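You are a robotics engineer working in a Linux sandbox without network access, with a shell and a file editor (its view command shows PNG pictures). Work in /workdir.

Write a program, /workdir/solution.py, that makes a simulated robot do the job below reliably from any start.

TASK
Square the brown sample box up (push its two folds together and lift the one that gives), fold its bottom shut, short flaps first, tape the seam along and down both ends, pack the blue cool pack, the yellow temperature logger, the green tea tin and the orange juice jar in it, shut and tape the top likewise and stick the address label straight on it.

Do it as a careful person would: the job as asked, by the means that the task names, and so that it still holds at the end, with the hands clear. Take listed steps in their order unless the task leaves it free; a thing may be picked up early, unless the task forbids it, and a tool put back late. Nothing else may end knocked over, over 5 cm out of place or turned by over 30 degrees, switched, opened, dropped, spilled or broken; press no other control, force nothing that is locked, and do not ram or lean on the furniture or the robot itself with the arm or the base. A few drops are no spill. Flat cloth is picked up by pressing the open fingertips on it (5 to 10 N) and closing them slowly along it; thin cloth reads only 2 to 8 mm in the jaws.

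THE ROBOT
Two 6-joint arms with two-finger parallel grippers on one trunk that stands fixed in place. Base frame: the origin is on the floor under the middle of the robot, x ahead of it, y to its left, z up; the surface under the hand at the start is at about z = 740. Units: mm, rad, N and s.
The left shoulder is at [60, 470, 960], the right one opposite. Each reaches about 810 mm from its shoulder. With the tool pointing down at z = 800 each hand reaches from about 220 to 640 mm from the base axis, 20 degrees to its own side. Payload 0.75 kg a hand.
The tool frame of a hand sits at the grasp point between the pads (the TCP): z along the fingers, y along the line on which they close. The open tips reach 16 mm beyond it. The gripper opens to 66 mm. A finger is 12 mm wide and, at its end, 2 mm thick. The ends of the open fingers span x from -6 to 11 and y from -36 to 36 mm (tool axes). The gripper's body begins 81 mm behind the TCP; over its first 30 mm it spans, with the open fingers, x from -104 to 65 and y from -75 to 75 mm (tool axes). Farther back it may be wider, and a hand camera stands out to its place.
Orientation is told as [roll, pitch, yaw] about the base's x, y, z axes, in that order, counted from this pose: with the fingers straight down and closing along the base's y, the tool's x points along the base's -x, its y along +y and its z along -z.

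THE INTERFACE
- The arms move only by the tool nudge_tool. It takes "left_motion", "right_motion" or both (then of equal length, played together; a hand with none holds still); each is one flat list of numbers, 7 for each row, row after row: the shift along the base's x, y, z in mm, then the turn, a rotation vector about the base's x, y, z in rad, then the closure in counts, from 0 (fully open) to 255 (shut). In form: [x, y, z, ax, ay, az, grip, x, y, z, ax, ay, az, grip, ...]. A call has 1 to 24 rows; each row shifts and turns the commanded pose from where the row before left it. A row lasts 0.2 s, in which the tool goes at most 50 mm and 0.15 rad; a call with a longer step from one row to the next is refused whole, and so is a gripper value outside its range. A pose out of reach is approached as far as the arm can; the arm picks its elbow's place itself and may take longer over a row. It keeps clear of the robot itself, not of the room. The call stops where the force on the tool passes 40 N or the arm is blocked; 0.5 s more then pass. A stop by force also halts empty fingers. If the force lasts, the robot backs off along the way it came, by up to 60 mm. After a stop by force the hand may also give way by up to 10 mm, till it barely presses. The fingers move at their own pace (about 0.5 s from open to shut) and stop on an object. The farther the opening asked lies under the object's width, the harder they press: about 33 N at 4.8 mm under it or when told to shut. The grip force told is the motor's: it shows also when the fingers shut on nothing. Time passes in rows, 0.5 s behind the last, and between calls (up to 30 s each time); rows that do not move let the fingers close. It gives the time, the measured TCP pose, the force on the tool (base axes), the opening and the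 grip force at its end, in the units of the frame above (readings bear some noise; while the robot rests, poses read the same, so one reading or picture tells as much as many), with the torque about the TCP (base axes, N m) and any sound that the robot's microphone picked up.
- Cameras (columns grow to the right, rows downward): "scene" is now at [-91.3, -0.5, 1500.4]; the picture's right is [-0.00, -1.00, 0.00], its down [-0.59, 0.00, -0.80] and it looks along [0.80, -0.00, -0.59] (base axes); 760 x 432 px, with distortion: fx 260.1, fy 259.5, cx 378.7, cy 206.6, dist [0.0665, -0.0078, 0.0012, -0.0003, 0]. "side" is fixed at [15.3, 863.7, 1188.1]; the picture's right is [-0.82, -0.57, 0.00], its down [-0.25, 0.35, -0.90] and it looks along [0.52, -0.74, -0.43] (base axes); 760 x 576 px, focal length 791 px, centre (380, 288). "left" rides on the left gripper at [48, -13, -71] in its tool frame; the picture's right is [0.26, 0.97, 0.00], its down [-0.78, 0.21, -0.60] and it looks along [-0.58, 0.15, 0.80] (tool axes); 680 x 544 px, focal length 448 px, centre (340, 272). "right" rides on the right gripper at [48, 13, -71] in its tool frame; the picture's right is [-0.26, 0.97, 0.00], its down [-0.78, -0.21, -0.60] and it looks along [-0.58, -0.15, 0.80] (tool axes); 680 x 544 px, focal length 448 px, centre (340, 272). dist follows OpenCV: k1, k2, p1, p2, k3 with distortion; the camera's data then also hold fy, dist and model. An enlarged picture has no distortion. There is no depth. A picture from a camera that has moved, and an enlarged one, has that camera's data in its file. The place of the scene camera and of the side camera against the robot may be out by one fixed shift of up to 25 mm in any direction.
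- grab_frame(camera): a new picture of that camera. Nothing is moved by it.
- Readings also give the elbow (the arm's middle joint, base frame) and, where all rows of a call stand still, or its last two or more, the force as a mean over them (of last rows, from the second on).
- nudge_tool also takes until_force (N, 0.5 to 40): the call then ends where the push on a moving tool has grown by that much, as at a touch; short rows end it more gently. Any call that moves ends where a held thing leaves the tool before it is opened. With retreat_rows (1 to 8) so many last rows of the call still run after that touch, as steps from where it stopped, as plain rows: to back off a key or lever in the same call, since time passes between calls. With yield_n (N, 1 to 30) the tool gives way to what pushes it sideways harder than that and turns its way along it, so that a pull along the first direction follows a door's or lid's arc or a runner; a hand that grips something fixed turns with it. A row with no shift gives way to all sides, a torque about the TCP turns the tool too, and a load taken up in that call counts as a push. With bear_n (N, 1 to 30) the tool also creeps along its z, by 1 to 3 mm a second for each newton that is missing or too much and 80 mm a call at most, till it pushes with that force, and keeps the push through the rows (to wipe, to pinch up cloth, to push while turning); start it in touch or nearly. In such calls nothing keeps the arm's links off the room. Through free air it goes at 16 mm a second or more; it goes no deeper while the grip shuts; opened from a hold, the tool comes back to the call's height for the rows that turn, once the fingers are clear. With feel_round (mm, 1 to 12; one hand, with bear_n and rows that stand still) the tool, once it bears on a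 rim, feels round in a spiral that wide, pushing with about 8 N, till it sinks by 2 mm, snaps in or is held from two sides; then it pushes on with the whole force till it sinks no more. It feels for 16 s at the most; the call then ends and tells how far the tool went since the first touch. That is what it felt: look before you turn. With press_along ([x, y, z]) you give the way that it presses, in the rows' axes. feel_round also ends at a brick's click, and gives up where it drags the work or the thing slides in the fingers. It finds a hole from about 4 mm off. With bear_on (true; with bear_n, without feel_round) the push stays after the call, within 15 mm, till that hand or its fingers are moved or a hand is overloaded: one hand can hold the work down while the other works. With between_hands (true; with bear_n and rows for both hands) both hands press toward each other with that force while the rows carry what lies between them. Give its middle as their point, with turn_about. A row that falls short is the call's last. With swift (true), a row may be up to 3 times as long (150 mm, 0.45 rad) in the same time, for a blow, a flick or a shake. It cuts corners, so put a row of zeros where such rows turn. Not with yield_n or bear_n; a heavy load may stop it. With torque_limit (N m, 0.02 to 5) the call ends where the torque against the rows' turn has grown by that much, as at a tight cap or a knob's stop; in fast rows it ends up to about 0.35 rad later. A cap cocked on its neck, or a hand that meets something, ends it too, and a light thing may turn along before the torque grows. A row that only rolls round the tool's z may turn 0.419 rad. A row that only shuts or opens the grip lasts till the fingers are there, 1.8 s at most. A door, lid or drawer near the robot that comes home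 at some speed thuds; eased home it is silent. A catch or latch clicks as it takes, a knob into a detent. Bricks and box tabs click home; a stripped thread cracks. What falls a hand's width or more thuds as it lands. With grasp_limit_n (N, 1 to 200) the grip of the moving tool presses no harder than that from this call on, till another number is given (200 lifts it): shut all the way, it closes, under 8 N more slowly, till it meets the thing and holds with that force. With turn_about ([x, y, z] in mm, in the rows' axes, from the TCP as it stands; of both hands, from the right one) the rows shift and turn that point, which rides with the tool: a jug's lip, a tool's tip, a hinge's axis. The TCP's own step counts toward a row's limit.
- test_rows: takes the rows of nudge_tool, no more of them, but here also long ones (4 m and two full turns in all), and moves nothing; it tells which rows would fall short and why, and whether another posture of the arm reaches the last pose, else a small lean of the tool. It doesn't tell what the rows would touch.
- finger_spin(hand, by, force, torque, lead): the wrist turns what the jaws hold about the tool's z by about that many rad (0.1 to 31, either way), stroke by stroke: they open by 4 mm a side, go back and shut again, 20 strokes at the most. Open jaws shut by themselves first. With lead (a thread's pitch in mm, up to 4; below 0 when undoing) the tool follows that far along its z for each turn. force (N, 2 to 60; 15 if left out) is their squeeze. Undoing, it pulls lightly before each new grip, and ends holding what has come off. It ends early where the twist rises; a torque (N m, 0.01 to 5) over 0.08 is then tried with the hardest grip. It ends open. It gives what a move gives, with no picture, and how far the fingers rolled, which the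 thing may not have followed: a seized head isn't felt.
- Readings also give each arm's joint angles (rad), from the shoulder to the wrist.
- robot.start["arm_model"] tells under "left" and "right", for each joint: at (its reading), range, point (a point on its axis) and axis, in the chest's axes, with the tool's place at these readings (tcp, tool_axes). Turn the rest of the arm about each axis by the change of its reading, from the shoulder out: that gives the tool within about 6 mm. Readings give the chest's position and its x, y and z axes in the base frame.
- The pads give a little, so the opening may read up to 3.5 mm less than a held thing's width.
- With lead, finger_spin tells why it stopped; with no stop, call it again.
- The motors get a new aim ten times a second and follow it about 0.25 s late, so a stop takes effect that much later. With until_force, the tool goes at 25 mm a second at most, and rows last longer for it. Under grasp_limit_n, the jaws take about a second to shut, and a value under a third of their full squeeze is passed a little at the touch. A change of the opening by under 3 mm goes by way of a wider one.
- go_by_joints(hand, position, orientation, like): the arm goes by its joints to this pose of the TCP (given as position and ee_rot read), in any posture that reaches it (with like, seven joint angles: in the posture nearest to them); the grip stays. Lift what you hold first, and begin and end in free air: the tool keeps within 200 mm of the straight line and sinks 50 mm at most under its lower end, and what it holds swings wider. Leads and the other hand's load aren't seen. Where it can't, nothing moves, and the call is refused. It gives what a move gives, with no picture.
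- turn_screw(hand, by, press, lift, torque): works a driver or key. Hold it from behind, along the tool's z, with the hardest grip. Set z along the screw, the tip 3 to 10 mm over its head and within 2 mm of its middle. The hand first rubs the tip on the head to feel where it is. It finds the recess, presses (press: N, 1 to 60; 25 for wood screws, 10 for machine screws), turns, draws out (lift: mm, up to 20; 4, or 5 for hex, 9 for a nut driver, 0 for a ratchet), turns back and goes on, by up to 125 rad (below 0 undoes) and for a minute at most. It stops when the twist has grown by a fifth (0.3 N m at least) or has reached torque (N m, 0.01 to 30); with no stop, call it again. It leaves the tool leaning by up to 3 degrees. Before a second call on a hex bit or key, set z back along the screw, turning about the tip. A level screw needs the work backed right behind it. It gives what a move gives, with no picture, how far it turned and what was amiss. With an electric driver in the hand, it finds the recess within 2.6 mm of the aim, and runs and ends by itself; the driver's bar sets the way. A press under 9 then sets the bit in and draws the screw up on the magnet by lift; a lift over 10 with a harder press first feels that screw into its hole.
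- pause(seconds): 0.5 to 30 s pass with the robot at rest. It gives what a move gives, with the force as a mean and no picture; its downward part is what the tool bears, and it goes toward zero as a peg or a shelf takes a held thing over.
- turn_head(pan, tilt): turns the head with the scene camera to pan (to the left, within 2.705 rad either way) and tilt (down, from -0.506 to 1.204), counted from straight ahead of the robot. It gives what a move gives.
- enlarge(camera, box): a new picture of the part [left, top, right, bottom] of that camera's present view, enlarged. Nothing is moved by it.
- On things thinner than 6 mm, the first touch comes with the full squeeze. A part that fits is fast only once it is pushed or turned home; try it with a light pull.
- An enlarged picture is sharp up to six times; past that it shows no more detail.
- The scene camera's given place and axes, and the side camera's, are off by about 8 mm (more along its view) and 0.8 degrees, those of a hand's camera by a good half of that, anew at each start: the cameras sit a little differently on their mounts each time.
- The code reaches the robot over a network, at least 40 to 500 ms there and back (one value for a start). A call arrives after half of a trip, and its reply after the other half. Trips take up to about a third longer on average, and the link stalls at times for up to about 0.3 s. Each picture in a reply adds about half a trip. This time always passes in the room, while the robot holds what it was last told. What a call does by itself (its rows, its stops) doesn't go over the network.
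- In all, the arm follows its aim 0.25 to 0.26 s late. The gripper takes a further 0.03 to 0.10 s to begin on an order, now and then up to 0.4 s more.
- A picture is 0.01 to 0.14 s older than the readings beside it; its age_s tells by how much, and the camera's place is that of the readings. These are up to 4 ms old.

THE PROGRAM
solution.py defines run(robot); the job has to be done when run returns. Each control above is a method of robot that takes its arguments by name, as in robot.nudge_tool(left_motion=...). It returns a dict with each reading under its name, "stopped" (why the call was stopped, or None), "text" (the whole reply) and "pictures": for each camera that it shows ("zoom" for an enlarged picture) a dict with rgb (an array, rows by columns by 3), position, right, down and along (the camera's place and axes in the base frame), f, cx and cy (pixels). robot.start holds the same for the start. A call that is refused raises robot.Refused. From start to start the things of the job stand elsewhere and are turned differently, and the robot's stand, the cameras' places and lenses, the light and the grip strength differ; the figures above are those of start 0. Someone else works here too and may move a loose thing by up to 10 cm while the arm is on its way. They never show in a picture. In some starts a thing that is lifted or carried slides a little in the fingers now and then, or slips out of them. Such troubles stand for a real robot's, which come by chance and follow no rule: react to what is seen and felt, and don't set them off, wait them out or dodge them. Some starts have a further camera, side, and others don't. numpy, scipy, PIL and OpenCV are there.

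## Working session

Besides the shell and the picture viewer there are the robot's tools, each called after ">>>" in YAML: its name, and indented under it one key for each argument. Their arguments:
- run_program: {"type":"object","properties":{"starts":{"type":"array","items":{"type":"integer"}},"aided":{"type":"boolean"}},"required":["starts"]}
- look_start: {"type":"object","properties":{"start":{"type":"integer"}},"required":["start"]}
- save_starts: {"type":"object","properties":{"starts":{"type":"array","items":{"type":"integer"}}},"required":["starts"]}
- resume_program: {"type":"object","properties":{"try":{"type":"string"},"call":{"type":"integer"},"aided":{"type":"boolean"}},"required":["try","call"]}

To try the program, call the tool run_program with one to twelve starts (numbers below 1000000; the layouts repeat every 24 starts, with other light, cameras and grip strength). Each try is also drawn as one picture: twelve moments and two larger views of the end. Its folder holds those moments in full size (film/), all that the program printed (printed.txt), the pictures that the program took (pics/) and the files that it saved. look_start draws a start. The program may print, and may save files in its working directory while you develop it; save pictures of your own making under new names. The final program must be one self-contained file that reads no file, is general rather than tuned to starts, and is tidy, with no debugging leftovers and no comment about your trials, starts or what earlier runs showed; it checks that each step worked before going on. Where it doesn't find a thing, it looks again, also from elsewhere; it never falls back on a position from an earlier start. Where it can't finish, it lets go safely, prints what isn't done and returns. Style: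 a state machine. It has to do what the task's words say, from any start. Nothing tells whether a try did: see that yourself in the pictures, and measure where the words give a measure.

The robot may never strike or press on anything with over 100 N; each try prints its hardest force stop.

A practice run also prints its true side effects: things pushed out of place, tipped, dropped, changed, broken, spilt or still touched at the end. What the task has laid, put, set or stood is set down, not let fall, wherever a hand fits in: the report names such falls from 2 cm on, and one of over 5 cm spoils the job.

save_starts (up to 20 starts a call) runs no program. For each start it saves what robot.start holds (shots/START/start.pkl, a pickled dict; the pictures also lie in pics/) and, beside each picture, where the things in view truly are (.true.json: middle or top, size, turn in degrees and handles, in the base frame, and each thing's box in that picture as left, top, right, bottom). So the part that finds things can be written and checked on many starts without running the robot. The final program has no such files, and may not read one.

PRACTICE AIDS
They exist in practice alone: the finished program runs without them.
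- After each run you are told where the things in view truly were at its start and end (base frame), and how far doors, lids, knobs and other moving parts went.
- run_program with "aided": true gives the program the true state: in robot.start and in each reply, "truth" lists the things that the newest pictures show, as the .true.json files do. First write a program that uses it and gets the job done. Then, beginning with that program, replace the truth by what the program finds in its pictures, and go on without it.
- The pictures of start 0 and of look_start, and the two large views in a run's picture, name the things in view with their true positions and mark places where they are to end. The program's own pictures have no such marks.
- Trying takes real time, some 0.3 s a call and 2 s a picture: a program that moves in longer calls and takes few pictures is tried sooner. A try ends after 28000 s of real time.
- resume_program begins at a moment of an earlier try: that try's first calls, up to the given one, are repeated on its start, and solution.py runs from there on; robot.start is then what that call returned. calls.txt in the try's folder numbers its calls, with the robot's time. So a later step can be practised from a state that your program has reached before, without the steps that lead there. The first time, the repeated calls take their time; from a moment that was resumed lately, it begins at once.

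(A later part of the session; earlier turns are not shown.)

```bash
cd /workdir && cat src/20_arm.py
```

```text
# ---------------------------------------------------------------- the arms

SHOULDER = vec(60, -470, 960)
UPPER_ARM, UPPER_ARM_BEND, FOREARM, HAND = 305.85, 0.196, 300.0, 199.8
JOINT_LOW = vec(-3.0, -1.75, 0.42, -3.0, -1.75, -3.0)
JOINT_HIGH = vec(3.0, 1.19, 3.0, 3.0, 2.12, 3.0)
DEAD_BAND = np.radians([0.17, 1.12, 0.4, 0.18, 0.25, 0.25])
DROOP = np.radians([0.3, 0.22, 0.16, 0.4, 0.4, 2.0])            # rad per N m of the arm's own weight
SOFTNESS = np.radians([0.36, 0.5, 0.19, 0.7, 0.32, 4.2])        # rad per N m of a load
SWEEP = vec(500, 500, 400, 200, 220, 100)                       # mm that the hand goes for one rad
SHORTFALL = vec(0.01, 0.015, 0.1, 0.06, 0.04, 0.2)              # by so much a joint may fall short at its end
WRIST_BEND = 0.22                                               # rows do not lead a straighter wrist well
OPENING = 66.0
TIP = vec(4, 0, 16)                                             # middle of the fingertips, tool axes
HAND_BALLS = np.array([(x, s * y, z, radius) for s in (1, -1) for x, y, z, radius in (
    (4, 30, 6, 10), (8, 40, -20, 18), (10, 45, -52, 24), (0, 50, -100, 30), (52, 6, -78, 15), (-82, 6, -102, 27),
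    (0, 8, -135, 38), (0, 8, -195, 40))], float)
CLUTTER = Block(on_table(0, 0, 0), (2000, 2000, 78))             # all that lies about on the table
BASE_PLATE = Block(shift(0, 0, 740), (190, 2000, 100))
SURROUNDINGS = [CLUTTER, BASE_PLATE, Block(shift(-130, 0, 1200), (90, 90, 600)), Block(shift(1000, 0, 740), (240, 2000, 400))]


def about_z(a):
    return np.array([[np.cos(a), -np.sin(a), 0], [np.sin(a), np.cos(a), 0], [0, 0, 1]])


def about_y(a):
    return np.array([[np.cos(a), 0, np.sin(a)], [0, 1, 0], [-np.sin(a), 0, np.cos(a)]])


def room(track):
    """How far (rad) the joints stay from their ends along a track; below zero it is out of reach."""
    return min((track - JOINT_LOW).min(), (JOINT_HIGH - track).min())


def wrist_turn(a, b):
    """If the wrist straightens between two postures: those just before and after, alike in all other joints."""
    if a[4] * b[4] >= 0:
        return ()
    straight = a + (b - a) * a[4] / (a[4] - b[4])
    return [straight + np.copysign(WRIST_BEND, q[4]) * np.eye(6)[4] for q in (a, b)]


def gap(balls, others):
    return (cdist(balls[:, :3], others[:, :3]) - balls[:, 3:] - others[:, 3]).min()


class Arm:
    """One arm: its kinematics, how its readings are off, and how its soft joints trail a command."""

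    def __init__(self, side, start):
        self.side = side
        self.sign = 1 if side == "left" else -1
        self.mirror = np.diag([1.0, -self.sign, 1.0, 1.0])
        self.shoulder = place(self.mirror, SHOULDER)
        self.offsets = np.zeros(6)
        self.stand = np.eye(4)
        self.load, self.load_balls = (0.0, np.zeros(3)), np.zeros((0, 4))
        self.push, self.pushing, self.push_point = np.zeros(3), np.zeros(3), TIP
        self.read(start)
        self.told_mount = inverse(self.told) @ camera_pose(start["pictures"][side])
        self.mount = self.told_mount
        self.opening = min(self.width, OPENING)
        self.aim_joints = self.joints
        self.lead = np.zeros(6)
        self.bias = np.zeros(6)
        self.command = self.command_for(self.joints, self.lead)

    def read(self, reply):
        side = self.side
        axes = Rotation.from_euler("xyz", reply[side + "_ee_rot"]).as_matrix()
        self.told = pose(reply[side + "_position"], axes) @ DOWN
        self.joints = np.delete(np.array(reply[side + "_joint angles"], float), 2)
        self.width = reply[side + "_grip_width"]
        self.force = np.array(reply[side + "_contact_force"], float)

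    def set_errors(self, errors):
        """Joint offsets (6), the shoulder's shift and tilt (5), the camera's seat (6)."""
        self.offsets = np.radians(errors[:6])
        self.stand = pose(self.shoulder) @ twist(np.r_[errors[6:11], 0]) @ pose(-self.shoulder)
        self.mount = self.told_mount @ twist(errors[11:17])

    @staticmethod
    def links(q):
        """Elbow, wrist, joint axes and tool axes of a right arm."""
        waist = about_z(q[0])
        fore = waist @ about_y(q[1] + q[2])
        rolled = fore @ about_z(q[3])
        tool = rolled @ about_y(q[4]) @ about_z(q[5])
        elbow = SHOULDER + UPPER_ARM * (waist @ about_y(q[1] + UPPER_ARM_BEND))[:, 2]
        axes = np.array([Z, waist[:, 1], waist[:, 1], fore[:, 2], rolled[:, 1], tool[:, 2]])
        return elbow, elbow + FOREARM * fore[:, 2], axes, tool

    def ideal_pose(self, q):
        _, wrist, _, tool = self.links(q)
        return self.mirror @ pose(wrist + HAND * tool[:, 2], tool) @ self.mirror

    def ideal_joints(self, T, near=None):
        """Of the wrist's two postures this takes the one nearest to `near`, else the one bent forward."""
        T = self.mirror @ T @ self.mirror
        wrist = T[:3, 3] - HAND * T[:3, 2] - SHOULDER
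        bend = np.arccos(np.clip((wrist @ wrist - UPPER_ARM ** 2 - FOREARM ** 2) / (2 * UPPER_ARM * FOREARM), -1, 1))
        waist = np.arctan2(wrist[1], wrist[0])
        lean = (np.arctan2(np.hypot(*wrist[:2]), wrist[2])
                - np.arctan2(FOREARM * np.sin(bend), UPPER_ARM + FOREARM * np.cos(bend)))
        W = (about_z(waist) @ about_y(lean + bend)).T @ T[:3, :3]
        postures = [vec(waist, lean - UPPER_ARM_BEND, bend + UPPER_ARM_BEND, np.arctan2(s * W[1, 2], s * W[0, 2]),
                        s * np.arccos(np.clip(W[2, 2], -1, 1)), np.arctan2(s * W[2, 1], -s * W[2, 0])) for s in (1, -1)]
        return postures[near is not None and int(np.cos(postures[0][3] - near[3]) < 0)]

    def pose_at(self, q):
        return self.stand @ self.ideal_pose(q + self.offsets)

    def joints_for(self, T, near=None):
        return self.ideal_joints(inverse(self.stand) @ T, near) - self.offsets

    def track(self, poses, near):
        """The joints along a path that sets out from the posture `near`."""
        return np.unwrap(list(itertools.accumulate(poses, lambda q, T: self.joints_for(T, q), initial=near)), axis=0)[1:]

    def reach(self, poses, near):
        """The same within the joints' ranges."""
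        track = self.track(poses, near)
        reached = np.clip(track, JOINT_LOW - 0.02, JOINT_HIGH + 0.02)
        if (np.abs(track - reached) > SHORTFALL).any():
            raise Trouble("the %s arm does not reach" % self.side)
        return reached

    def postures(self, T):
        q = self.joints_for(T)
        return q, self.joints_for(T, q + np.pi)

    def ease(self, path):
        """How well the arm can follow a path (below zero: not at all), and the posture to begin it in."""
        poses, rated = finely(path), []
        for q in self.postures(path[0]):
            track = self.track(poses, q)
            score = min(room(track), np.abs(track[:, 4]).min() / 1.5, 0.3)
            rated.append((score * (1 - 0.04 * np.abs(q - self.aim_joints).sum()) if score > 0 else score, q))
        return max(rated, key=lambda pair: pair[0])

    def within_reach(self, T):
        """The same pose, drawn toward the shoulder if it lies too far out."""
        out = place(T, -HAND * Z) - self.shoulder
        return pose(-unit(out) * max(np.linalg.norm(out) - 580, 0)) @ T

    def balls(self, q):
        """Balls (x, y, z, radius) that cover the hand, its load and the forearm."""
        elbow, wrist, _, _ = self.links(q)
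        hand = np.vstack([HAND_BALLS, self.load_balls])
        return np.column_stack([np.vstack([place(self.pose_at(q), hand[:, :3]), place(self.mirror, np.linspace(wrist, elbow, 6))]),
                                np.r_[hand[:, 3], [32] * 6]])

    def fingers(self):
        """The corners of each finger, in the tool's axes."""
        sections = (((-1.5, 9), (0, 2), 16), ((-12, 32), (0, 22), -45))
        return [[(x, s * (self.width / 2 + y), z) for xs, ys, z in sections for x in xs for y in ys] for s in (1, -1)]

    def corrected(self, told, joints):
        return self.pose_at(joints) @ inverse(self.ideal_pose(joints)) @ told

    @property
    def now(self):
        return self.corrected(self.told, self.joints)

    @property
    def goal(self):
        return self.pose_at(self.aim_joints)

    def trail(self):
        """How far the fingertips are from where they were sent."""
        return place(self.now, TIP) - place(self.goal, TIP)

    def sag(self, q):
        """How far the joints give under the arm's weight, its load and what it pushes with."""
        elbow, wrist, axes, tool = self.links(q)
        pivots = np.array([SHOULDER, SHOULDER, elbow, wrist, wrist, wrist])
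        hand = pose(wrist + HAND * tool[:, 2], tool) @ self.mirror

        def torque(force, at, joints=6):
            return (np.cross(at - pivots, force) * axes).sum(1) * (np.arange(6) < joints) / 1000

        own = (torque(-7.8 * Z, 0.35 * SHOULDER + 0.65 * elbow, 2) + torque(-6.9 * Z, (elbow + wrist) / 2, 3)
               + torque(-6.4 * Z, wrist + tool @ vec(-12, 0, 70)))
        weight, centre = self.load
        return DROOP * own + SOFTNESS * (torque(-weight * Z, place(hand, centre))
                                         + torque(-place(self.mirror, self.pushing), place(hand, self.push_point)))

    def command_for(self, q, lead):
        """The command that brings the joints to q in spite of their friction and their load."""
        T = self.ideal_pose(q)
        T = stepped(T, step(self.ideal_pose(q + self.sag(q) - lead), T))
        return pose(T[:3, 3] + self.bias[:3], T[:3, :3] @ spin(self.bias[3:]))

    def learn_bias(self, gain):
        """Takes up what the arm, at rest in free air, is off its aim."""
        miss = step(self.told, self.ideal_pose(self.aim_joints))
        self.bias += gain * np.r_[miss[:3], self.told[:3, :3].T @ miss[3:]]
        self.lead_by(gain * (self.aim_joints - self.ideal_joints(self.told, self.aim_joints)))

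    def lead_by(self, change):
        """Joints that are to move are sent ahead by what their friction holds back."""
        self.lead = np.clip(self.lead + 6 * change, -DEAD_BAND, DEAD_BAND)

    def row_to(self, q):
        self.lead_by(q - self.aim_joints)
        self.aim_joints = q
        self.pushing = self.pushing + (self.push - self.pushing) / max(1.0, np.linalg.norm(self.push - self.pushing) / 4)
        row = step(self.command, self.command_for(q, self.lead))
        row /= max(1.0, np.linalg.norm(row[:3]) / 49.5, np.linalg.norm(row[3:]) / 0.149)
        self.command = stepped(self.command, row)
        return [*map(float, row), float(np.clip(255 * (1 - self.opening / OPENING), 0, 255))]

    def restart(self):
        """After a stop the command lies where the arm stands."""
        self.aim_joints, self.lead = self.joints, np.zeros(6)
        self.push = self.pushing = np.zeros(3)
        self.command = self.command_for(self.joints, self.lead)


class Rig:
    """The robot: moves the arms along true poses and takes pictures with true camera poses."""

    def __init__(self, robot):
        self.robot = robot
        self.left, self.right = Arm("left", robot.start), Arm("right", robot.start)
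        self.arms = (self.left, self.right)
        self.head = robot.start["pictures"]["scene"]
        self.head_error = np.eye(4)
        self.obstacles = []
        self.heard = []
        self.gains = {}

    def call(self, name, **arguments):
        try:
            reply = getattr(self.robot, name)(**arguments)
        except self.robot.Refused as refusal:
            raise Trouble("the robot refused: %s" % refusal) from None
        if "left_position" in reply:
            for arm in self.arms:
                arm.read(reply)
        self.heard.append(str(reply.get("heard", "")))
        return reply

    def play(self, tracks, free, **options):
        """Plays a list of joint angles for each arm, one to a row."""
        count = max(map(len, tracks.values()))
        size = -(-count // -(-count // 24))
        for first in range(0, count, size):
            rows = {arm.side + "_motion": [number for i in range(first, min(first + size, count))
                                           for number in arm.row_to(track[min(i, len(track) - 1)])]
                    for arm, track in tracks.items()}
            reply = self.call("nudge_tool", **rows, **options)
            if reply["stopped"] or "out of reach" in reply["text"]:
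                for arm in tracks:
                    arm.restart()
                raise Trouble("the arm was stopped: %s" % (reply["stopped"] or "out of reach"))
            if free:
                for arm in tracks:
                    arm.learn_bias(0.6)
        for arm in tracks:
            arm.aim_joints = arm.joints_for(arm.goal, arm.joints)

    def move(self, paths, speed=120.0, rate=35.0, free=False, rest=1, **options):
        """Moves in straight lines through poses; `paths` maps each arm to a pose or a list of poses.

        With `free` nothing is touched on the way, so that what an arm is off can be corrected.
        """
        paths = {arm: [arm.goal] + (path if isinstance(path, list) else [path]) for arm, path in paths.items()}
        legs = max(map(len, paths.values())) - 1
        paths = {arm: path + path[-1:] * (legs + 1 - len(path)) for arm, path in paths.items()}
        steps = {arm: [step(a, b) for a, b in zip(path, path[1:])] for arm, path in paths.items()}
        seconds = [max(max(np.linalg.norm(s[i][:3]) / speed, np.degrees(np.linalg.norm(s[i][3:])) / rate, 1e-3)
                       for s in steps.values()) for i in range(legs)]
        seconds = [np.ceil(s / 0.2) * 0.2 if s > 0.15 else s for s in seconds]
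        ends = np.r_[0, np.cumsum(seconds)]
        marks = np.interp(np.linspace(0, ends[-1], int(np.ceil(ends[-1] / 0.2 - 1e-6)) + 1)[1:], ends, range(legs + 1))
        tracks = {}
        for arm, path in paths.items():
            poses = [stepped(path[i], steps[arm][i] * (mark - i))
                     for mark, i in zip(marks, np.minimum(marks.astype(int), legs - 1))]
            tracks[arm] = arm.reach(poses + poses[-1:] * rest, arm.aim_joints)
        self.play(tracks, free, **options)

    def route(self, arm, goal, others):
        """Postures, one to a row, that lead to the posture `goal` clear of the scene and of the balls `others`."""
        def clearance(q):
            balls = arm.balls(q)
            return min(gap(balls, others), *((block.distance(balls[:, :3]) - balls[:, 3]).min()
                                             for block in SURROUNDINGS + self.obstacles))

        def fine(corners):
            corners = corners[:1] + [q for a, b in zip(corners, corners[1:]) for q in (*wrist_turn(a, b), b)]
            return np.vstack([np.linspace(a, b, 2 + int(np.abs((b - a) * SWEEP).max() / 20)) for a, b in zip(corners, corners[1:])])

        def worst(postures):
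            gone = np.r_[0, np.cumsum(np.abs(np.diff(postures, axis=0) * SWEEP).max(1))]
            wanted = np.minimum(20, np.minimum(ends[0] + 0.1 * gone, ends[1] + 0.1 * (gone[-1] - gone)) - 4)
            return min(clearance(q) - least for q, least in zip(postures, wanted))

        start, dice = arm.aim_joints, np.random.default_rng(0)
        ends = clearance(start), clearance(goal)
        detours = [[]]
        for size in np.linspace(0.15, 1, 30):
            away = np.r_[dice.uniform((-0.7, -0.9, -0.5), (0.2, -0.2, 0.5)), dice.uniform(-0.4, 0.4, 3) * (1, 0, 1)] * size
            detours += [[(start + goal) / 2 + away], [start + away, goal + away]]
        for vias in detours:
            postures = fine([start, *(np.clip(q, JOINT_LOW, JOINT_HIGH) for q in vias), goal])
            if worst(postures) >= 0:
                poses = [arm.ideal_pose(q) for q in postures]
                rows = np.cumsum([0] + [max(np.linalg.norm(s[:3]) / 42, np.linalg.norm(s[3:]) / 0.135, np.abs(d).max() / 0.2, 1e-3)
                                        for s, d in zip(map(step, poses, poses[1:]), np.diff(postures, axis=0))])
                marks = np.linspace(0, rows[-1], int(np.ceil(rows[-1])) + 1)[1:]
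                return [*np.column_stack([np.interp(marks, rows, joint) for joint in postures.T]), goal]
        raise Trouble("the %s arm finds no free way" % arm.side)

    def swing(self, goals):
        """Goes by the joints through free air. A goal is a pose, or a path: the arm gets ready to follow it."""
        tracks = {}
        for arm, goal in goals.items():
            path, q = (goal, arm.ease(goal)[1]) if isinstance(goal, list) else ([goal], arm.joints_for(goal))
            q = arm.reach(finely(path), q)[0]
            other = self.left if arm is self.right else self.right
            track = self.route(arm, q, other.balls(tracks[other][-1] if tracks else other.aim_joints))
            flips = q[4] * arm.aim_joints[4] < 0
            if tracks and (flips or gap(np.vstack([*map(arm.balls, track)]), np.vstack([*map(other.balls, tracks[other])])) < 30):
                self.play(tracks, True)
                tracks = {}
            tracks[arm] = self.straighten_through(arm, track) if flips else track
        self.play(tracks, True)

    def straighten_through(self, arm, track):
        """Follows a track past the place where the wrist is straight, which rows cannot pass; gives the rest."""
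        before, after = max(map(wrist_turn, [arm.aim_joints] + track, track), key=len)
        self.play({arm: [q for q in track if q[4] / before[4] > 1] + [before]}, False)
        arm.aim_joints, arm.lead, arm.bias = after, np.zeros(6), np.zeros(6)
        arm.command = arm.command_for(arm.aim_joints, arm.lead)
        reply = self.call("go_by_joints", hand=arm.side, position=arm.command[:3, 3].tolist(),
                          orientation=Rotation.from_matrix((arm.command @ DOWN)[:3, :3]).as_euler("xyz").tolist(),
                          like=np.insert(arm.aim_joints, 2, 0.0).tolist())
        if reply["stopped"] or np.abs(arm.joints - arm.aim_joints).max() > 0.8:
            arm.restart()
            raise Trouble("the %s wrist did not turn over" % arm.side)
        return [q for q in track[:-1] if q[4] / after[4] > 1] + track[-1:]

    def settle(self, *arms, within=1.5):
        """Corrects arms that stand in free air till they are at their goals."""
        for _ in range(4):
            misses = {arm: step(arm.now, arm.goal) for arm in arms}
            off = [arm for arm, miss in misses.items()
                   if np.linalg.norm(miss[:3]) > within or np.linalg.norm(miss[3:]) > within / 150]
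            if not off:
                return
            self.play({arm: [arm.aim_joints] * 2 for arm in off}, True)

    def jaws(self, openings, rows=4, **options):
        for arm, opening in openings.items():
            arm.opening = opening
        self.play({arm: [arm.aim_joints] * rows for arm in openings}, False, **options)

    def press(self, forces):
        """Makes arms push with these forces (N) where they stand, till told otherwise."""
        for arm, force in forces.items():
            arm.push = np.asarray(force, float)
        rows = 2 + int(max(np.linalg.norm(arm.push - arm.pushing) for arm in forces) / 4)
        self.play({arm: [arm.aim_joints] * rows for arm in forces}, False)

    def develop(self, camera, picture):
        if camera not in self.gains:
            self.gains[camera] = white_balance(picture["rgb"])
        return View(picture, self.gains[camera])

    def hand_view(self, arm):
        view = self.develop(arm.side, self.call("grab_frame", camera=arm.side)["pictures"][arm.side])
        view.joints, view.told = arm.joints, view.pose @ inverse(arm.told_mount)
        view.pose = arm.corrected(view.told, view.joints) @ arm.mount
        view.hidden = finger_mask(arm, view, 10) > 0
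        return view

    def face_table(self):
        self.call("turn_head", pan=0.0, tilt=0.9)
        self.head = self.call("grab_frame", camera="scene")["pictures"]["scene"]

    def head_view(self, points):
        """An enlarged picture from the head that shows all these points."""
        whole = View(self.head)
        pixels = whole.project(points)
        size = vec(*whole.rgb.shape[1::-1])
        half = size / 2 * min(1.0, (np.ptp(pixels, axis=0) / size).max() * 1.06)
        middle = np.clip((pixels.min(0) + pixels.max(0)) / 2, half, size - half)
        box = [int(round(v)) for v in (*(middle - half), *(middle + half))]
        view = self.develop("scene", self.call("enlarge", camera="scene", box=box)["pictures"]["zoom"])
        view.told = view.pose
        view.pose = self.head_error @ view.told
        view.hidden = robot_mask(self.arms, view) > 0
        return view
```

```bash
cd /workdir && cat src/50_things.py src/55_paths.py
```

```text
# ---------------------------------------------------------------- finding things

COLOURS = {                     # hue from and to, saturations at which it begins to count and counts fully, least value
    "card": (14, 48, 0.1, 0.36, 0.08), "orange": (14, 44, 0.45, 0.58, 0.12), "red": (-25, 12, 0.33, 0.48, 0.1),
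    "yellow": (40, 72, 0.25, 0.4, 0.2), "green": (90, 172, 0.17, 0.32, 0.08), "blue": (185, 228, 0.3, 0.46, 0.1)}
ON_TABLE, IN_HAND = (60, 60, 0, 0, 0, 25), (2, 1, 2, 0, 10, 0)      # how far a thing may lie off its guess
END, SIDE, TOP, FLOOR = 123.7, 88.7, 52.5, -45.3                    # the squared box's faces, from its middle
LONG_HINGE, SHORT_HINGE = (87.0, 50.5), (122.0, 46.7)               # how far out and how far up
ROLL, ROLLER = vec(82, 26.3, 30), vec(182.5, -36.3, 30)             # in the tape gun's frame
LABEL_HEIGHT = 75.0


def colour_mask(view, colour):
    """How much each pixel has of this colour, from zero to one."""
    if colour not in view.masks:
        hue, saturation, value = hsv(cv2.GaussianBlur(view.rgb, (0, 0), 0.7))
        if colour == "white":
            pale = saturation < 0.3
            view.masks[colour] = pale & (value > np.mean(np.percentile(value * pale, (55, 99.9))))
        else:
            first, last, faint, full, least = COLOURS[colour]
            view.masks[colour] = ((hue > first) & (hue < last) & (value > least)) * np.clip((saturation - faint) / (full - faint), 0, 1)
    return view.masks[colour] * np.float32(~(view.hidden | view.shaded))


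def tape_contrast(view, face, places):
    """How much a face's middle line differs in colour from the card beside it, at these places along its x axis."""
    def colour(x, ys):
        pixels = view.project(place(face, [(x + step_x, sign * y, 0) for step_x in (-3, 0, 3) for y in ys for sign in (1, -1)]))
        pixels = pixels[sample(np.uint8(view.hidden), pixels, 1) < 0.5]
        return np.log([np.median([1, *sample(channel, pixels)]) + 4 for channel in cv2.split(view.rgb)])

    return vec(*(np.linalg.norm(colour(x, (2, 5, 8)) - colour(x, (45, 55, 65))) for x in places))


def brick(xs, ys, zs, rounded=0.0):
    corners = np.array(list(itertools.product(xs, ys, zs)), float)
    inward = np.sign(corners.mean(0) - corners) * rounded * 0.6
    return np.vstack([corners + inward * (1 - axis) for axis in (X, Y, Z)]) if rounded else corners


def drum(radius, zs, x=0.0, y=0.0):
    return np.array([(x + radius * cos(a), y + radius * sin(a), z) for z in zs for a in range(0, 360, 15)])


class Outline:
    """Points on the visible outline of a thing's parts, and where their colours end in a picture."""

    def __init__(self, view, colours, parts, reach):
        points = np.vstack(parts)
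        pixels = view.project(points)
        self.view, self.scale = view, view.focal[0] / max(place(inverse(view.pose), points)[:, 2].mean(), 60)
        spacing = max(2.5, np.ptp(np.clip(pixels, 0, 700), axis=0).sum() / 110)
        drawn, starts, rows = np.zeros(view.rgb.shape[:2], np.uint8), np.cumsum([0, *map(len, parts)]), []
        for i in sorted(range(len(parts)), key=lambda i: -np.linalg.norm(parts[i].mean(0) - view.eye)):
            label = 1 + colours.index(colours[i])
            order = starts[i] + paint(drawn, pixels[starts[i]:starts[i + 1]], label)
            order = np.r_[order, order[0]]
            round_it = np.r_[0, np.cumsum(np.linalg.norm(np.diff(pixels[order], axis=0), axis=1))]
            share, side = np.modf(np.interp(np.arange(0.5, min(round_it[-1], 9000), spacing), round_it, range(len(order))))
            rows.append(np.column_stack([order[side.astype(int)], order[side.astype(int) + 1], share, 0 * share + label]))
        first, second, share, label = np.vstack(rows).T
        self.first, self.second, self.share = first.astype(int), second.astype(int), share[:, None]
        tangent = pixels[self.second] - pixels[self.first]
        self.normal = tangent[:, ::-1] * (1, -1) / (np.linalg.norm(tangent, axis=1, keepdims=True) + 1e-9)
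        spots = self.spots(points)

        def beside(image, offset, outside):
            return ndimage.map_coordinates(image, (spots + offset * self.normal).T[::-1], order=0, cval=outside)

        covered = np.uint8(view.hidden | view.shaded)
        within = beside(drawn, -1.5, 255)
        rim = ((within == label) | (within == 255)) & (beside(drawn, 2, 0) != label) & (beside(drawn, 4, 0) != label)
        clear = beside(covered, -2, 1) + beside(covered, 2, 1) == 0
        self.found, self.good = spots.copy(), np.zeros(len(spots), bool)
        for colour in set(colours):
            chosen = rim & clear & (label == 1 + colours.index(colour))
            self.search(colour_mask(view, colour), covered, chosen, max(reach * self.scale, 2.5))
        self.seen, self.unseen = (rim & clear).sum(), (rim & ~clear).sum()

    def spots(self, points):
        pixels = self.view.project(points)
        return pixels[self.first] * (1 - self.share) + pixels[self.second] * self.share

    def search(self, mask, covered, chosen, reach):
        """Moves the chosen points to where the colour falls off most steeply."""
        pitch = reach / 20
        width = max(8, round(2.5 / pitch))
        offsets = np.arange(-20 - width, 21 + width) * pitch
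        lines = self.found[chosen, None] + self.normal[chosen, None] * offsets[:, None]
        sums, unseen = np.cumsum(sample(mask, lines), axis=1), np.cumsum(sample(covered, lines, 1), axis=1)
        fall = (2 * sums[:, width:-width] - sums[:, :-2 * width] - sums[:, 2 * width:]
                - unseen[:, 2 * width:] + unseen[:, width:-width]) / width
        offsets = offsets[width:-width] + pitch / 2
        best = (fall - 0.25 * np.abs(offsets) / reach).argmax(1)
        self.found[chosen] += self.normal[chosen] * offsets[best, None]
        self.good[chosen] = fall[np.arange(len(best)), best] > 0.25

    def misses(self, points):
        return ((self.spots(points) - self.found) * self.normal).sum(1)[self.good] / self.scale


class Thing:
    """Convex coloured parts in a frame that rests on the table. The first part is the one that catches the eye."""

    reaches = (16, 10, 6, 4)    # how far from the outline its edges are looked for, round by round

    def __init__(self, name, period, *parts):
        self.name, self.period = name, period
        self.colours, self.solids = map(list, zip(*parts))
        self.frame = None
        self.way_home = None    # the poses it went through when it was lifted from its place
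        self.shape = self.play = np.zeros(0)

    def parts(self, shape):
        return self.solids

    def points(self):
        return place(self.frame, np.vstack(self.parts(self.shape)))

    def blocks(self):
        return [Block(self.frame @ pose((part.min(0) + part.max(0)) / 2), np.ptp(part, axis=0) / 2) for part in self.parts(self.shape)]

    def fit(self, views, guess, freedom=ON_TABLE, reaches=None, dice=None, doubt=0.0):
        """Gives the share of the outline that agrees with the pictures, the frame and the shape that fit best.

        Of the hidden outline, the share `doubt` counts as not agreeing.
        """
        spread, reaches = np.r_[freedom, self.play], reaches or self.reaches
        free = np.eye(len(spread))[:, spread > 0]
        values = np.zeros(free.shape[1]) if dice is None else dice.normal(0, np.r_[spread[:6] / 4, self.play]) @ free

        def state(v):
            return guess @ twist((free @ v)[:6]), self.shape + (free @ v)[6:]

        def misses(v):
            frame, shape = state(v)
            points = place(frame, np.vstack(self.parts(shape)))
            return np.concatenate([outline.misses(points) for outline in outlines])

        for reach in reaches:
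            frame, shape = state(values)
            outlines = [Outline(view, self.colours, [place(frame, part) for part in self.parts(shape)], reach) for view in views]
            values = robust_fit(misses, values, spread[spread > 0], max(reach / 4, 0.8), rounds=2)
        agreed = (np.abs(misses(values)) < max(2.5, reaches[-1] / 3)).sum()
        seen, unseen = np.sum([(outline.seen, outline.unseen) for outline in outlines], axis=0)
        return (agreed / max(seen + doubt * unseen, 0.35 * (seen + unseen), 1), *state(values))

    def track(self, view):
        """The best fit near where the thing was last known to be."""
        best, dice = self.fit([view], self.frame), np.random.default_rng(0)
        for _ in range(8):
            if best[0] < 0.85:
                best = max(best, self.fit([view], self.frame, dice=dice), key=lambda fit: fit[0])
        return best

    def spot(self, view):
        """Tries the thing on every patch of its colour; gives the best fit."""
        def likelihood(fit):
            turned = 0 if self.frame is None else wrap(heading(fit[1][:, 0]) - heading(self.frame[:, 0]), self.period)
            return fit[0] - abs(turned) / 600

        middle = self.parts(self.shape)[0].mean(0)
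        area = np.prod(np.ptp(self.parts(self.shape)[0], axis=0)[:2])
        mask = cv2.morphologyEx(np.uint8(colour_mask(view, self.colours[0]) > 0.6), cv2.MORPH_CLOSE, np.ones((3, 3)))
        _, _, stats, centres = cv2.connectedComponentsWithStats(mask)
        fits = []
        for pixels, at in zip(stats[1:, 4], view.at_height(centres[1:], TABLE + middle[2])):
            size = pixels * (np.linalg.norm(at - view.eye) / view.focal[0]) ** 2 / area
            if 0.15 < size < 6 and 120 < at[0] < 850 and abs(at[1]) < 780:
                fits += [self.fit([view], on_table(*at[:2], yaw) @ shift(*-middle[:2], 0), reaches=[*area ** 0.5 * vec(0.45, 0.2)], doubt=0.4)
                         for yaw in range(0, self.period, 30)]
        fits = sorted(fits, key=lambda fit: -fit[0])[:4]
        return max([self.fit([view], fit[1], doubt=0.4) for fit in fits], key=likelihood, default=(0.0, None, None))


class Box(Thing):
    """The box. Its shape: the angle of its corners, then how far its upper flaps (+x, -x, +y, -y) are folded in."""

    reaches = (40, 22, 12, 6, 4)

    def __init__(self):
        super().__init__("box", 180, *[("card", None)] * 5)
        self.stage = "lying"
        self.shape, self.play = vec(2, 0, 0, 0, 0), np.zeros(5)

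    def middle(self, shape):
        """The box's own axes in its frame: x across, y along it, z toward the end that is worked on."""
        if self.stage == "lying":
            return shift(0, -WIDTH / 2 * cos(shape[0]), SIDE + WIDTH / 2 * (sin(shape[0]) - 1)) @ turn(Y, -90)
        return shift(0, 0, HALF_TUBE if self.stage == "bottom" else TOP)

    @property
    def centre(self):
        return self.frame @ self.middle(self.shape)

    @property
    def top(self):
        """Axes on the shut upper end: x along the seam, the way the tape is laid."""
        return self.centre @ shift(0, 0, TOP) @ turn(Z, 90)

    def parts(self, shape):
        across = sin(shape[0]) * X - cos(shape[0]) * Y
        walls = [(s * WIDTH / 2 * across, s * Y, LENGTH / 2, LONG_HINGE[1]) for s in (1, -1)]
        walls += [(s * LENGTH / 2 * Y, -s * across, WIDTH / 2, SHORT_HINGE[1]) for s in (1, -1)]
        tube, flaps = [], []
        for (middle, along, half, up), angle in zip(walls, shape[1:]):
            outward = vec(along[1], -along[0], 0)
            way, face = cos(angle) * Z - sin(angle) * outward, sin(angle) * Z + cos(angle) * outward
            tube += [middle + (SIDE - WIDTH / 2) * outward + end * along + z * Z
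                     for end in (-half, half) for z in (-TOP if self.stage == "top" else -up - FLAP, up)]
            flaps.append([middle + 2 * outward + up * Z + CARD / 2 * face + length * way + end * along
                          for length in (-2, FLAP) for end in (3 - half, half - 3)])
        return [place(self.middle(shape), part) for part in [tube] + flaps]

    def spot(self, view):
        fits, known = [], self.shape
        for self.shape in [vec(angle, 0, 0, 0, 0) for angle in (2, 45, 88)] if self.stage == "lying" else [known]:
            fits.append(super().spot(view))
        self.shape = known
        return max(fits, key=lambda fit: fit[0])

    def stands_out(self, view, flap, angle):
        """Whether card is seen where a flap would show beside the box if it stood at this angle."""
        outlines = np.zeros((2, *view.rgb.shape[:2]), np.uint8)
        for image, shape in zip(outlines, (self.shape, np.where(np.arange(5) == flap, angle, self.shape))):
            for part in self.parts(shape):
                paint(image, view.project(place(self.frame, part)), 1)
        beside = (outlines[1] > cv2.dilate(outlines[0], np.ones((5, 5), np.uint8))) & ~view.hidden & ~view.shaded
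        return colour_mask(view, "card")[beside].sum() / max(beside.sum(), 150)

    def blocks(self):
        points = np.vstack(self.parts(self.shape))
        return [Block(self.frame @ pose((points.min(0) + points.max(0)) / 2), np.ptp(points, axis=0) / 2)]


class Label(Thing):
    """The label on its feeder; its -x end overhangs."""

    def __init__(self):
        super().__init__("address label", 180, ("white", brick((-57, 57), (-38, 38), (LABEL_HEIGHT,) * 2)))

    def blocks(self):
        return [Block(self.frame @ shift(26, 0, LABEL_HEIGHT / 2), (57, 62, LABEL_HEIGHT / 2))]


def tape_gun():
    """The gun as it lies on its side; its frame is under the place where it is gripped, x toward its nose."""
    return Thing("tape gun", 360, ("red", drum(37, (54, 56), *ROLL[:2])), ("red", drum(37, (4, 6), *ROLL[:2])),
                 ("orange", drum(54, (5, 55), *ROLL[:2])), ("red", brick((-108, 16), (-10.6, 10.6), (12, 47), 6)))


def goods():
    return [Thing("cool pack", 180, ("blue", brick((-55, 55), (-27, 27), (0, 24), 5))),
            Thing("temperature logger", 180, ("yellow", brick((-37.5, 37.5), (-20, 20), (0, 20), 4))),
            Thing("tea tin", 30, ("green", drum(27, (0, 40)))),
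            Thing("juice jar", 90, ("orange", brick((-22, 22), (-22, 22), (0, 46), 6)), ("white", drum(17, (48, 61))))]
# ---------------------------------------------------------------- where the hands go

SLIDE = 135.0                   # how far the box is slid to the right while it is squared
TAPING_YAW = 58.0
OFF_END = END + 12              # where the middle of the gun's roller is while it rolls on an end wall
GUN_GRIP = aim((5, 0, 31), -Z, -Y)


def tips(frame, at, along, closing, point=TIP):
    """The tool pose that puts a point of the fingertips at a place given in `frame`."""
    return frame @ aim(at, along, closing) @ pose(-point)


def raised(T, height):
    return shift(0, 0, height) @ T


def on_flat_box(frame, sign, height=0.0):
    return tips(frame, (-20, sign * 150 - WIDTH / 2, 11 + height), (sin(15), 0, -cos(15)), Y)


def on_fold(frame, sign, angle, back=0.0):
    """A hand on the lying box when its corners have opened to `angle`.

    The left fingertips stand on the table and lean so that their corners meet the middle of the fold. The right
    hand has one finger behind its fold and the other just over the box.
    """
    frame = frame @ shift(0, sign * back, 0)
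    if sign < 0:
        return on_right_wall(frame, angle, np.interp(angle, (2, 90, 132), (170, 161, 155)), np.interp(angle, (108, 132), (80, 66)))
    steep = min(65, 130 - angle)
    at = (0, LENGTH / 2 + 1, 10 * cos(steep) + np.interp(angle, (30, 45), (0, 4)))
    return tips(frame, at, (0, -cos(steep), -sin(steep)), X, vec(-1.3, 0, 16))


def on_right_wall(frame, angle, out=155.0, steep=66.0):
    off = np.interp(angle, (2, 90), (8, 4))
    at = (0, -LENGTH / 2 - out * cos(angle) - off * sin(angle), 3.7 + out * sin(angle) - off * cos(angle))
    return tips(frame, at, (0, cos(steep), -sin(steep)), Y, vec(4, -33, 16))


def on_end(sign, height, roll, lean):
    """Fingertips on an end wall, in the box's axes. At no roll they stand side by side and a lean points them down."""
    return tips(shift(0, sign * END, height) @ turn(Y, roll), (0, 0, 0), (0, -sign * cos(lean), -sin(lean)), sign * X)


def standing_up(box, sign, station):
    """This and the next two give a list of the box's poses on its way, each with a hand's hold on it."""
    lifted, upright = raised(box.centre, 90), raised(station, HALF_TUBE - 1)
    poses = [box.centre, lifted, *between(lifted, raised(upright, 40), 3), upright]
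    return [(B, on_end(sign, 0, 90, lean)) for B, lean in zip(poses, (28, 28, 20, 12, 4, 4))]


def shifting(box, sign, station):
    lift = 15 if box.stage == "bottom" else 0
    first, last = box.centre, station @ box.middle(box.shape)
    poses = [first, raised(first, lift), *between(raised(first, lift), raised(last, lift), 3), raised(last, -1)]
    return [(B, on_end(1, 25, 220, -65) if sign > 0 else on_end(-1, 22, -54, 54)) for B in poses]


def turning_over(box, sign, station):
    poses = [box.centre] + [raised(station, 178) @ turn(Y, angle) for angle in range(0, -181, -30)]
    poses.append(raised(poses[-1], TOP - 179))
    return [(B, on_end(sign, -15, 180, lean)) for B, lean in zip(poses, (-35, -35, -15, 0, 0, 0, 15, 35, 35))]


def flap_point(hinge, angle, length, off):
    """How far out and up a point beside a flap's outer face lies when the flap is folded in by `angle`."""
    return hinge[0] - length * sin(angle) + off * cos(angle), hinge[1] + length * cos(angle) + off * sin(angle)


def on_short_flap(centre, sign, angle):
    out, up = flap_point(SHORT_HINGE, angle, 70, 3)
    steep = np.interp(angle, (0, 90, 150), (50, 70, 90))
    return tips(centre, (0, sign * (out - 2), up), (0, -sign * cos(steep), -sin(steep)), -sign * X, vec(-1.3, 0, 16))


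def on_long_flap(centre, sign, angle):
    out, up = flap_point(LONG_HINGE, angle, np.interp(angle, (40, 90), (68, 62)), 6)
    return tips(centre @ shift(sign * out, 0, up) @ turn(Z, 25), (0, 0, 0), (-sign * cos(52), 0, -sin(52)), sign * Y)


def inside_long_flap(centre, sign, angle):
    out, up = flap_point(LONG_HINGE, angle, 62, -6)
    return tips(centre, (sign * out, sign * 10, up), (sign * np.interp(-angle, (0, 60), (0, 0.3)), -sign * 0.5, -0.87), sign * X)


def astride_seam(top, height):
    return tips(top, (40, 0, height), (-cos(55), 0, -sin(55)), Y)


def beside_seam(top, height):
    return tips(top, (-10, -68, height), (0, cos(45), -sin(45)), -X)


def gun_at(top, along, height, slope):
    """The gun's frame with its roller over the seam and its handle rising by `slope` from the way it goes."""
    nose = vec(-cos(slope), 0, -sin(slope))
    return top @ pose((along, 0, height), np.column_stack([nose, np.cross(Y, nose), Y])) @ pose(-ROLLER)


def on_edge(T):
    """The way up with the gun. Hanging flat it would swivel in the fingers, so it is rolled on edge on its nose."""
    level = pose(T[:3, 3]) @ turn(Z, heading(T[:, 0]))
    grip = turn(X, np.degrees(np.arcsin(T[2, 1]))) @ inverse(level) @ T
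    return [level @ shift(0, aside, height) @ turn(Z, yaw) @ turn(X, roll) @ turn(Z, -dip) @ grip
            for roll, dip, yaw, aside, height in ((30, 0, 0, 0, 13), (58, 18, -3, 15, 66), (73, 18, -22, 15, 150))]


def straight_up(T):
    return [raised(T, 110)]


def item_grip(height, lean):
    return aim((0, 0, height), (-sin(lean), 0, -cos(lean)), -Y)


def label_grip(bearing):
    """A pinch on the label's overhanging corner."""
    return tips(np.eye(4), (-42, -21, LABEL_HEIGHT), (cos(35) * cos(bearing), cos(35) * sin(bearing), -sin(35)), Z)
```

```bash
cd /workdir && sed -n 284,298p src/60_job.py; for s in 0 1 2 4 5 6 7; do echo "--- $s"; grep -h " M .* \(tape\|label\)" runs/051_start$s/notes.txt; grep -h "Trouble" runs/051_start$s/printed.txt; done
```

```text
# ---------------------------------------------------------------- the job

PACKING = (                     # place across the box, height over its floor, yaw; grip height and lean; width, weight
    (-5, 0, 90, 21, 20, 54, 1.4), (-5, 24, 90, 20, 20, 40, 0.6), (60, -3, 165, 26, 30, 54, 0.8), (-66, -3, 0, 33, 24, 44, 1.2))
TAPING_COURSE = ((-175, 40, 100), (-160, -42, 120), (-136, -42, 130), (-110, 12, 88), (0, 12, 80), (128, 12, 66), (137, 0, 30), (137, -36, 30))
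LABEL_PLACE = shift(-45, 0, TOP) @ turn(Z, -90)
FALLBACK = {"square_up": "check_stance", "stand_up": "check_stance", "fold_long_flaps": "fold_short_flaps",
            "take_gun": "hold_shut", "tape": "hold_shut", "return_gun": "check_tape",
            "check_tape": "hold_shut", "pack": "check_packed"}


class Job(Bench):
    """The state machine: each state is a method that gives the name of the next."""
--- 0
  M 188 tape [4 4 4 7 7 7 7 7 7 7 7 7 7 7 7 6 6 6]
  M 457 tape [7 5 4 7 7 7 7 7 7 7 7 7 7 7 7 6 6 5]
  M 476 label [0.63, -10.55, -1.01, 0.0, -2.08]
  M 478 label [0.49, 5.94, -0.21, 0.0, -1.25]
  M 480 label [0.5, 7.58, -2.0, 0.0, -0.07]
  M 501 label [1.0, -7.56, 0.21, 0.0, -1.42]
--- 1
  M 208 tape [3 3 2 7 7 7 7 7 7 7 7 7 7 7 7 8 7 7]
  M 460 tape [7 5 3 7 7 7 7 7 7 7 7 7 7 7 7 8 8 7]
  M 492 label [0.66, -5.54, -2.21, 0.0, -1.45]
  M 494 label [0.66, -5.46, -2.02, 0.0, -1.4]
  M 496 label [0.63, -5.59, -4.05, 0.0, -0.52]
  M 517 label [1.0, -3.45, -2.99, 0.0, -1.33]
Trouble in stick_label: I did not get hold of the address label
--- 2
  M 189 tape [4 2 1 7 7 7 7 7 7 7 7 7 7 7 7 1 1 1]
Trouble in pack: the arm was stopped: stopped in row 8 (left hand): the held thing left the tool; the commanded pose is now the measured one
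Trouble in check_packed: the cool pack is not in the box
Trouble in check_packed: the cool pack is not in the box
--- 4
  M 189 tape [3 3 3 7 7 7 7 7 7 7 7 7 7 7 7 6 6 6]
  M 468 tape [6 4 3 7 7 7 7 7 7 7 7 7 7 7 7 6 6 6]
  M 489 label [0.67, 0.92, -2.22, 0.0, -4.67]
  M 491 label [0.69, 5.38, -7.2, 0.0, -1.6]
  M 493 label [0.68, 6.1, -8.6, 0.0, -0.73]
  M 514 label [1.0, -2.53, -2.16, 0.0, -4.39]
--- 5
  M 195 tape [6 5 3 7 7 7 7 7 7 7 7 7 7 7 7 6 5 5]
  M 473 tape [7 6 4 7 7 7 7 7 7 7 7 7 7 7 7 5 5 5]
  M 491 label [0.7, -4.63, 1.07, 0.0, -3.72]
  M 493 label [0.66, -4.38, -2.58, 0.0, -1.32]
  M 495 label [0.67, -3.62, -3.76, 0.0, -0.23]
  M 516 label [1.0, -2.43, -0.1, 0.0, -4.02]
--- 6
  M 183 tape [5 0 0 7 7 7 7 7 7 7 7 7 7 7 7 1 1 1]
  M 452 tape [6 0 6 7 7 7 7 7 7 7 7 7 7 7 7 6 1 1]
  M 480 label [0.67, 3.2, 3.38, 0.0, -0.66]
  M 481 label [0.67, 3.21, 3.32, 0.0, -0.67]
  M 482 label [0.67, 3.22, 3.34, 0.0, -0.75]
  M 503 label [1.0, -3.28, 3.17, 0.0, -0.31]
Trouble in stick_label: I did not get hold of the address label
--- 7
  M 215 tape [3 2 2 7 7 7 7 7 7 7 7 7 7 7 7 1 1 1]
  M 469 tape [6 4 2 7 7 7 7 7 7 7 7 7 7 7 7 0 0 0]
  M 498 label [0.66, 2.72, 1.09, 0.0, -1.22]
  M 500 label [0.66, 2.86, 0.83, 0.0, -1.0]
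  M 501 label [0.66, 2.94, 0.86, 0.0, -0.84]
  M 522 label [1.0, -3.36, 1.14, 0.0, -0.39]
Trouble in stand_up: the arm was stopped: stopped in row 3 (left hand): the force on the tool passed its limit at 43 N (the readings are from after the stop); the commanded pose is now the measured one
Trouble in stick_label: I did not get hold of the address label
```

```bash
cd /workdir && cat dev/tail.py | head -80; cat lg; cat tw; cat lb
```

```text
# ---- development only
import pickle, os, time, traceback
np.set_printoptions(precision=1, suppress=True, linewidth=200)
LOG=[]; TRUTH={}; DRY=False
NOTE=open('notes.txt','w',buffering=1)
def note(*a): print(*a,file=NOTE)
_call=Rig.call
def _logged(self,name,**k):
    try: r=_call(self,name,**k)
    except Trouble as e: note('  !',self.n,'refused',name,str(k)[:420] if name!='nudge_tool' else '',e); raise
    self.n=getattr(self,'n',0)+1; self.t=r.get('time_s',getattr(self,'t',0))
    if r['pictures']: TRUTH.clear()
    TRUTH.update({t['name'].replace('brown sample box ',''):t for t in r.get('truth',[])})
    LOG.append((self.n,name,k,{a:b for a,b in r.items() if a!='pictures'},{c:{a:b for a,b in p.items() if a!='rgb'} for c,p in r['pictures'].items()}))
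    extra=[l for l in r['text'].split('\n') if not l.startswith(('left_','right_','time','chest','head','right joints','left joints','taken')) and 'cx and cy' not in l]
    if extra: note('  !',self.n,str(extra[-1:] if r['stopped'] else extra)[:260])
    return r
Rig.call=_logged
def keep(view,tag):
    os.makedirs('views',exist_ok=True); d=dict(view.__dict__); cv2.imwrite(f'views/{tag}.png',d.pop('rgb')[...,::-1]); d.pop('masks'); d.pop('shaded'); d['hid']=np.packbits(d.pop('hidden')); d['truth']=dict(TRUTH); d['state']=STATE.get('state'); pickle.dump(d,open(f'views/{tag}.pkl','wb'))
_hv,_hd=Rig.hand_view,Rig.head_view
def _armstate(s): return {a.side:dict(now=a.now,joints=a.joints,width=a.width,mount=a.mount) for a in s.arms}
def _a(s,arm,*a,**k): v=_hv(s,arm,*a,**k); v.arms=_armstate(s); keep(v,f'{s.n:04d}_{arm.side}'); return v
def _b(s,*a,**k): v=_hd(s,*a,**k); v.arms=_armstate(s); keep(v,f'{s.n:04d}_head'); return v
Rig.hand_view,Rig.head_view=_a,_b
def side(rig,at,r=230,tag='side'):
    w=View(rig.sidepic); px=w.project([np.add(at,d) for d in np.r_[np.eye(3),-np.eye(3)]*r]); c=px.mean(0); h=np.ptp(px,axis=0).max()/2*vec(1.15,.87); h=np.minimum(h,(380,288)); c=np.clip(c,h,vec(760,576)-h)
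    v=View(rig.call('enlarge',camera='side',box=[int(x) for x in (*(c-h),*(c+h))])['pictures']['zoom']); keep(v,f'{rig.n:04d}_{tag}'); return v
def look(rig,at,r=230): return rig.head_view([np.add(at,d) for d in np.r_[np.eye(3),-np.eye(3)]*r])
def tr(tag=''):
    s=' '.join(f"{''.join(w[0] for w in n.split())}={t['now']:.0f}" for n,t in sorted(TRUTH.items()) if 'now' in t)
    for n in ('brown sample box','red tape gun'):
        if n in TRUTH: t=TRUTH[n]; s+=f" | {n[-3:]} {[int(x) for x in t['centre']]} yaw {t['yaw']:.0f} tilt {t['tilt']}"
    print('  truth',tag,s)
def show(rig,arm,tag=''):
    e=step(arm.goal,arm.now); print(rig.n,tag,arm.side[0],arm.now[:3,3],'err',e[:3],np.degrees(e[3:]),'F',arm.force,'w',arm.width)
import copy, glob
SNAPS=[]; STATE={}
_play=Rig.play
def _snap(rig):
    SNAPS.append(dict(n=rig.n,key=(rig.t,rig.left.told[0,3],rig.right.told[0,3]),rig={k:copy.copy(v) if k=='obstacles' else [] if k=='heard' else v for k,v in rig.__dict__.items() if k not in('robot','left','right','arms')},
        arms=copy.deepcopy([a.__dict__ for a in rig.arms]),state=copy.deepcopy({k:v for k,v in STATE.items() if k not in('rig','left','right','arms')},{id(a):a.side for a in rig.arms})))
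def _p(rig,*a,**k):
    try: return _play(rig,*a,**k)
    finally: _snap(rig)
Rig.play=_p
def mark(rig,tag,/,**state):
    STATE.update(state); STATE['tag']=tag; rig.call('pause',seconds=0.5); _snap(rig); print('MARK',tag,'call',rig.n,'t',rig.t)
class _P(pickle.Pickler):
    def persistent_id(s,o): return o.__name__ if isinstance(o,type) and globals().get(o.__name__) is o and o.__module__==__name__ else None
class _U(pickle.Unpickler):
    def persistent_load(s,n): return globals()[n]
def snaps(f): return _U(open(f,'rb')).load()
def apply_snap(rig,d):
    rig.__dict__.update(d['rig'])
    for a,x in zip(rig.arms,d['arms']): a.__dict__.update(x)
    STATE.update(d['state'])
    if STATE.get('held'): STATE['held'].arm=getattr(rig,STATE['held'].arm)
def restore(robot):
    s=robot.start
    if s['time_s']==0:
        rig=Rig(robot); rig.n=0; rig.t=0; rig.sidepic=s['pictures'].get('side'); TRUTH.update({t['name'].replace('brown sample box ',''):t for t in s.get('truth',[])}); return rig
    rig=Rig(type('R',(),dict(start=pickle.load(open('/workdir/shots/3/start.pkl','rb'))))); rig.robot=robot
    off=lambda k:np.abs(np.array(k,float)-[s['time_s'],s['left_position'][0],s['right_position'][0]])@[10,1,1]
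    for f in glob.glob('/workdir/cache/*_*_*.pkl'):
        if off(os.path.basename(f)[:-4].split('_'))<4: d=pickle.load(open(f,'rb')); d['state']['tag']=d['tag']; apply_snap(rig,d); return rig
    for f in sorted(glob.glob('/workdir/runs/*/snaps.pkl'),reverse=True):
        d=min(snaps(f) or [dict(key=(0,0,0))],key=lambda d:off(d['key']))
        if off(d['key'])<4: apply_snap(rig,d); return rig
    raise RuntimeError('no snapshot')
def run(robot):
    rig=restore(robot); t=time.time()
    try: main(rig,STATE,STATE.get('tag'))
    except Exception as e: print('EXC',repr(e)[:110],[(f.name,f.lineno) for f in traceback.extract_tb(e.__traceback__)[1:]])
    finally:
        pickle.dump(LOG,open('log.pkl','wb')); _P(open('snaps.pkl','wb')).dump(SNAPS); print('real %.0f cpu %.0f'%(time.time()-t,time.process_time()))
#!/usr/bin/env python3
# lg run_start first last : per-call arm state from snapshots
import sys,pickle,glob
sys.path.insert(0,'/workdir/dev')
import lib
from lib import *
np.set_printoptions(precision=1,suppress=True,linewidth=220)
r=glob.glob('/workdir/runs/'+sys.argv[1].replace('_','_start'))[0]
class U(pickle.Unpickler):
    def persistent_load(s,n): return getattr(lib,n)
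S=U(open(r+'/snaps.pkl','rb')).load()
for d in S:
    if int(sys.argv[2])<=d['n']<=int(sys.argv[3]):
        out=[]
        box=d['state'].get('box'); I=inverse(box.frame) if box is not None and box.frame is not None and len(sys.argv)>4 else np.eye(4)
        for x in d['arms']:
            a=Arm.__new__(Arm); a.__dict__.update(x); e=step(a.goal,a.now)
            out.append(f"{a.side[0]} tip {place(I@a.now,TIP)} off {place(a.now,TIP)-place(a.goal,TIP)} r{np.degrees(e[3:])} F{a.force} w{a.width:.0f} q4 {a.joints[4]:.2f}")
        print(d['n'],'%.0f'%d['key'][0],' | '.join(out))
#!/usr/bin/env python3
# tw run_start first last [names..] : truth per call
import sys,pickle,glob
r=glob.glob('/workdir/runs/'+sys.argv[1].replace('_','_start'))[0]
for n,name,k,rep,pics in pickle.load(open(r+'/log.pkl','rb')):
    if int(sys.argv[2])<=n<=int(sys.argv[3]):
        T={t['name'].replace('brown sample box ',''):t for t in rep.get('truth',[])}
        s=' '.join(f"{''.join(w[0] for w in a.split())}={t['now']:.0f}" for a,t in sorted(T.items()) if 'now' in t and abs(t['now'])>.5)
        for w in sys.argv[4:] or ['sample box']:
            for a,t in T.items():
                if a.endswith(w): s+=f" | {w[-4:]} {[round(x) for x in t['centre']]} yaw {t['yaw']:.0f} tilt {t['tilt']}"
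        print(n,name[:5],'%.0f'%rep.get('time_s',0),s,rep.get('heard') or '')
#!/usr/bin/env python3
# lb run_start : label truth in the frame of its place while it is stuck on
import sys,pickle,glob
sys.path.insert(0,'/workdir/dev')
import lib
from lib import *
r=glob.glob('/workdir/runs/'+sys.argv[1].replace('_','_start'))[0]
class U(pickle.Unpickler):
    def persistent_load(s,n): return getattr(lib,n)
S={d['n']:d for d in U(open(r+'/snaps.pkl','rb')).load()}; last=''
for n,name,k,rep,pics in pickle.load(open(r+'/log.pkl','rb')):
    T={t['name']:t for t in rep.get('truth',[])}
    if n in S and S[n]['state']['state']=='stick_label' and 'address label' in T:
        d=S[n]['state']; t=T['address label']; a=Arm.__new__(Arm); a.__dict__.update(S[n]['arms'][1]); I=inverse(d['box'].centre@LABEL_PLACE); G=I@d['gauge']
        c=place(G,t['centre']); H=d['held'] and I@a.now@inverse(d['held'].grip)@shift(0,0,LABEL_HEIGHT)
        o='%s yaw %.0f tilt %d'%(c.round().astype(int),wrap(t['yaw']+heading(G[:,0]),90),t['tilt'])
        if o!=last: print(n,o,'' if H is None else '| hand %s %.1f'%(H[:3,3].round().astype(int),wrap(heading(H[:,0]),90)))
        last=o
```

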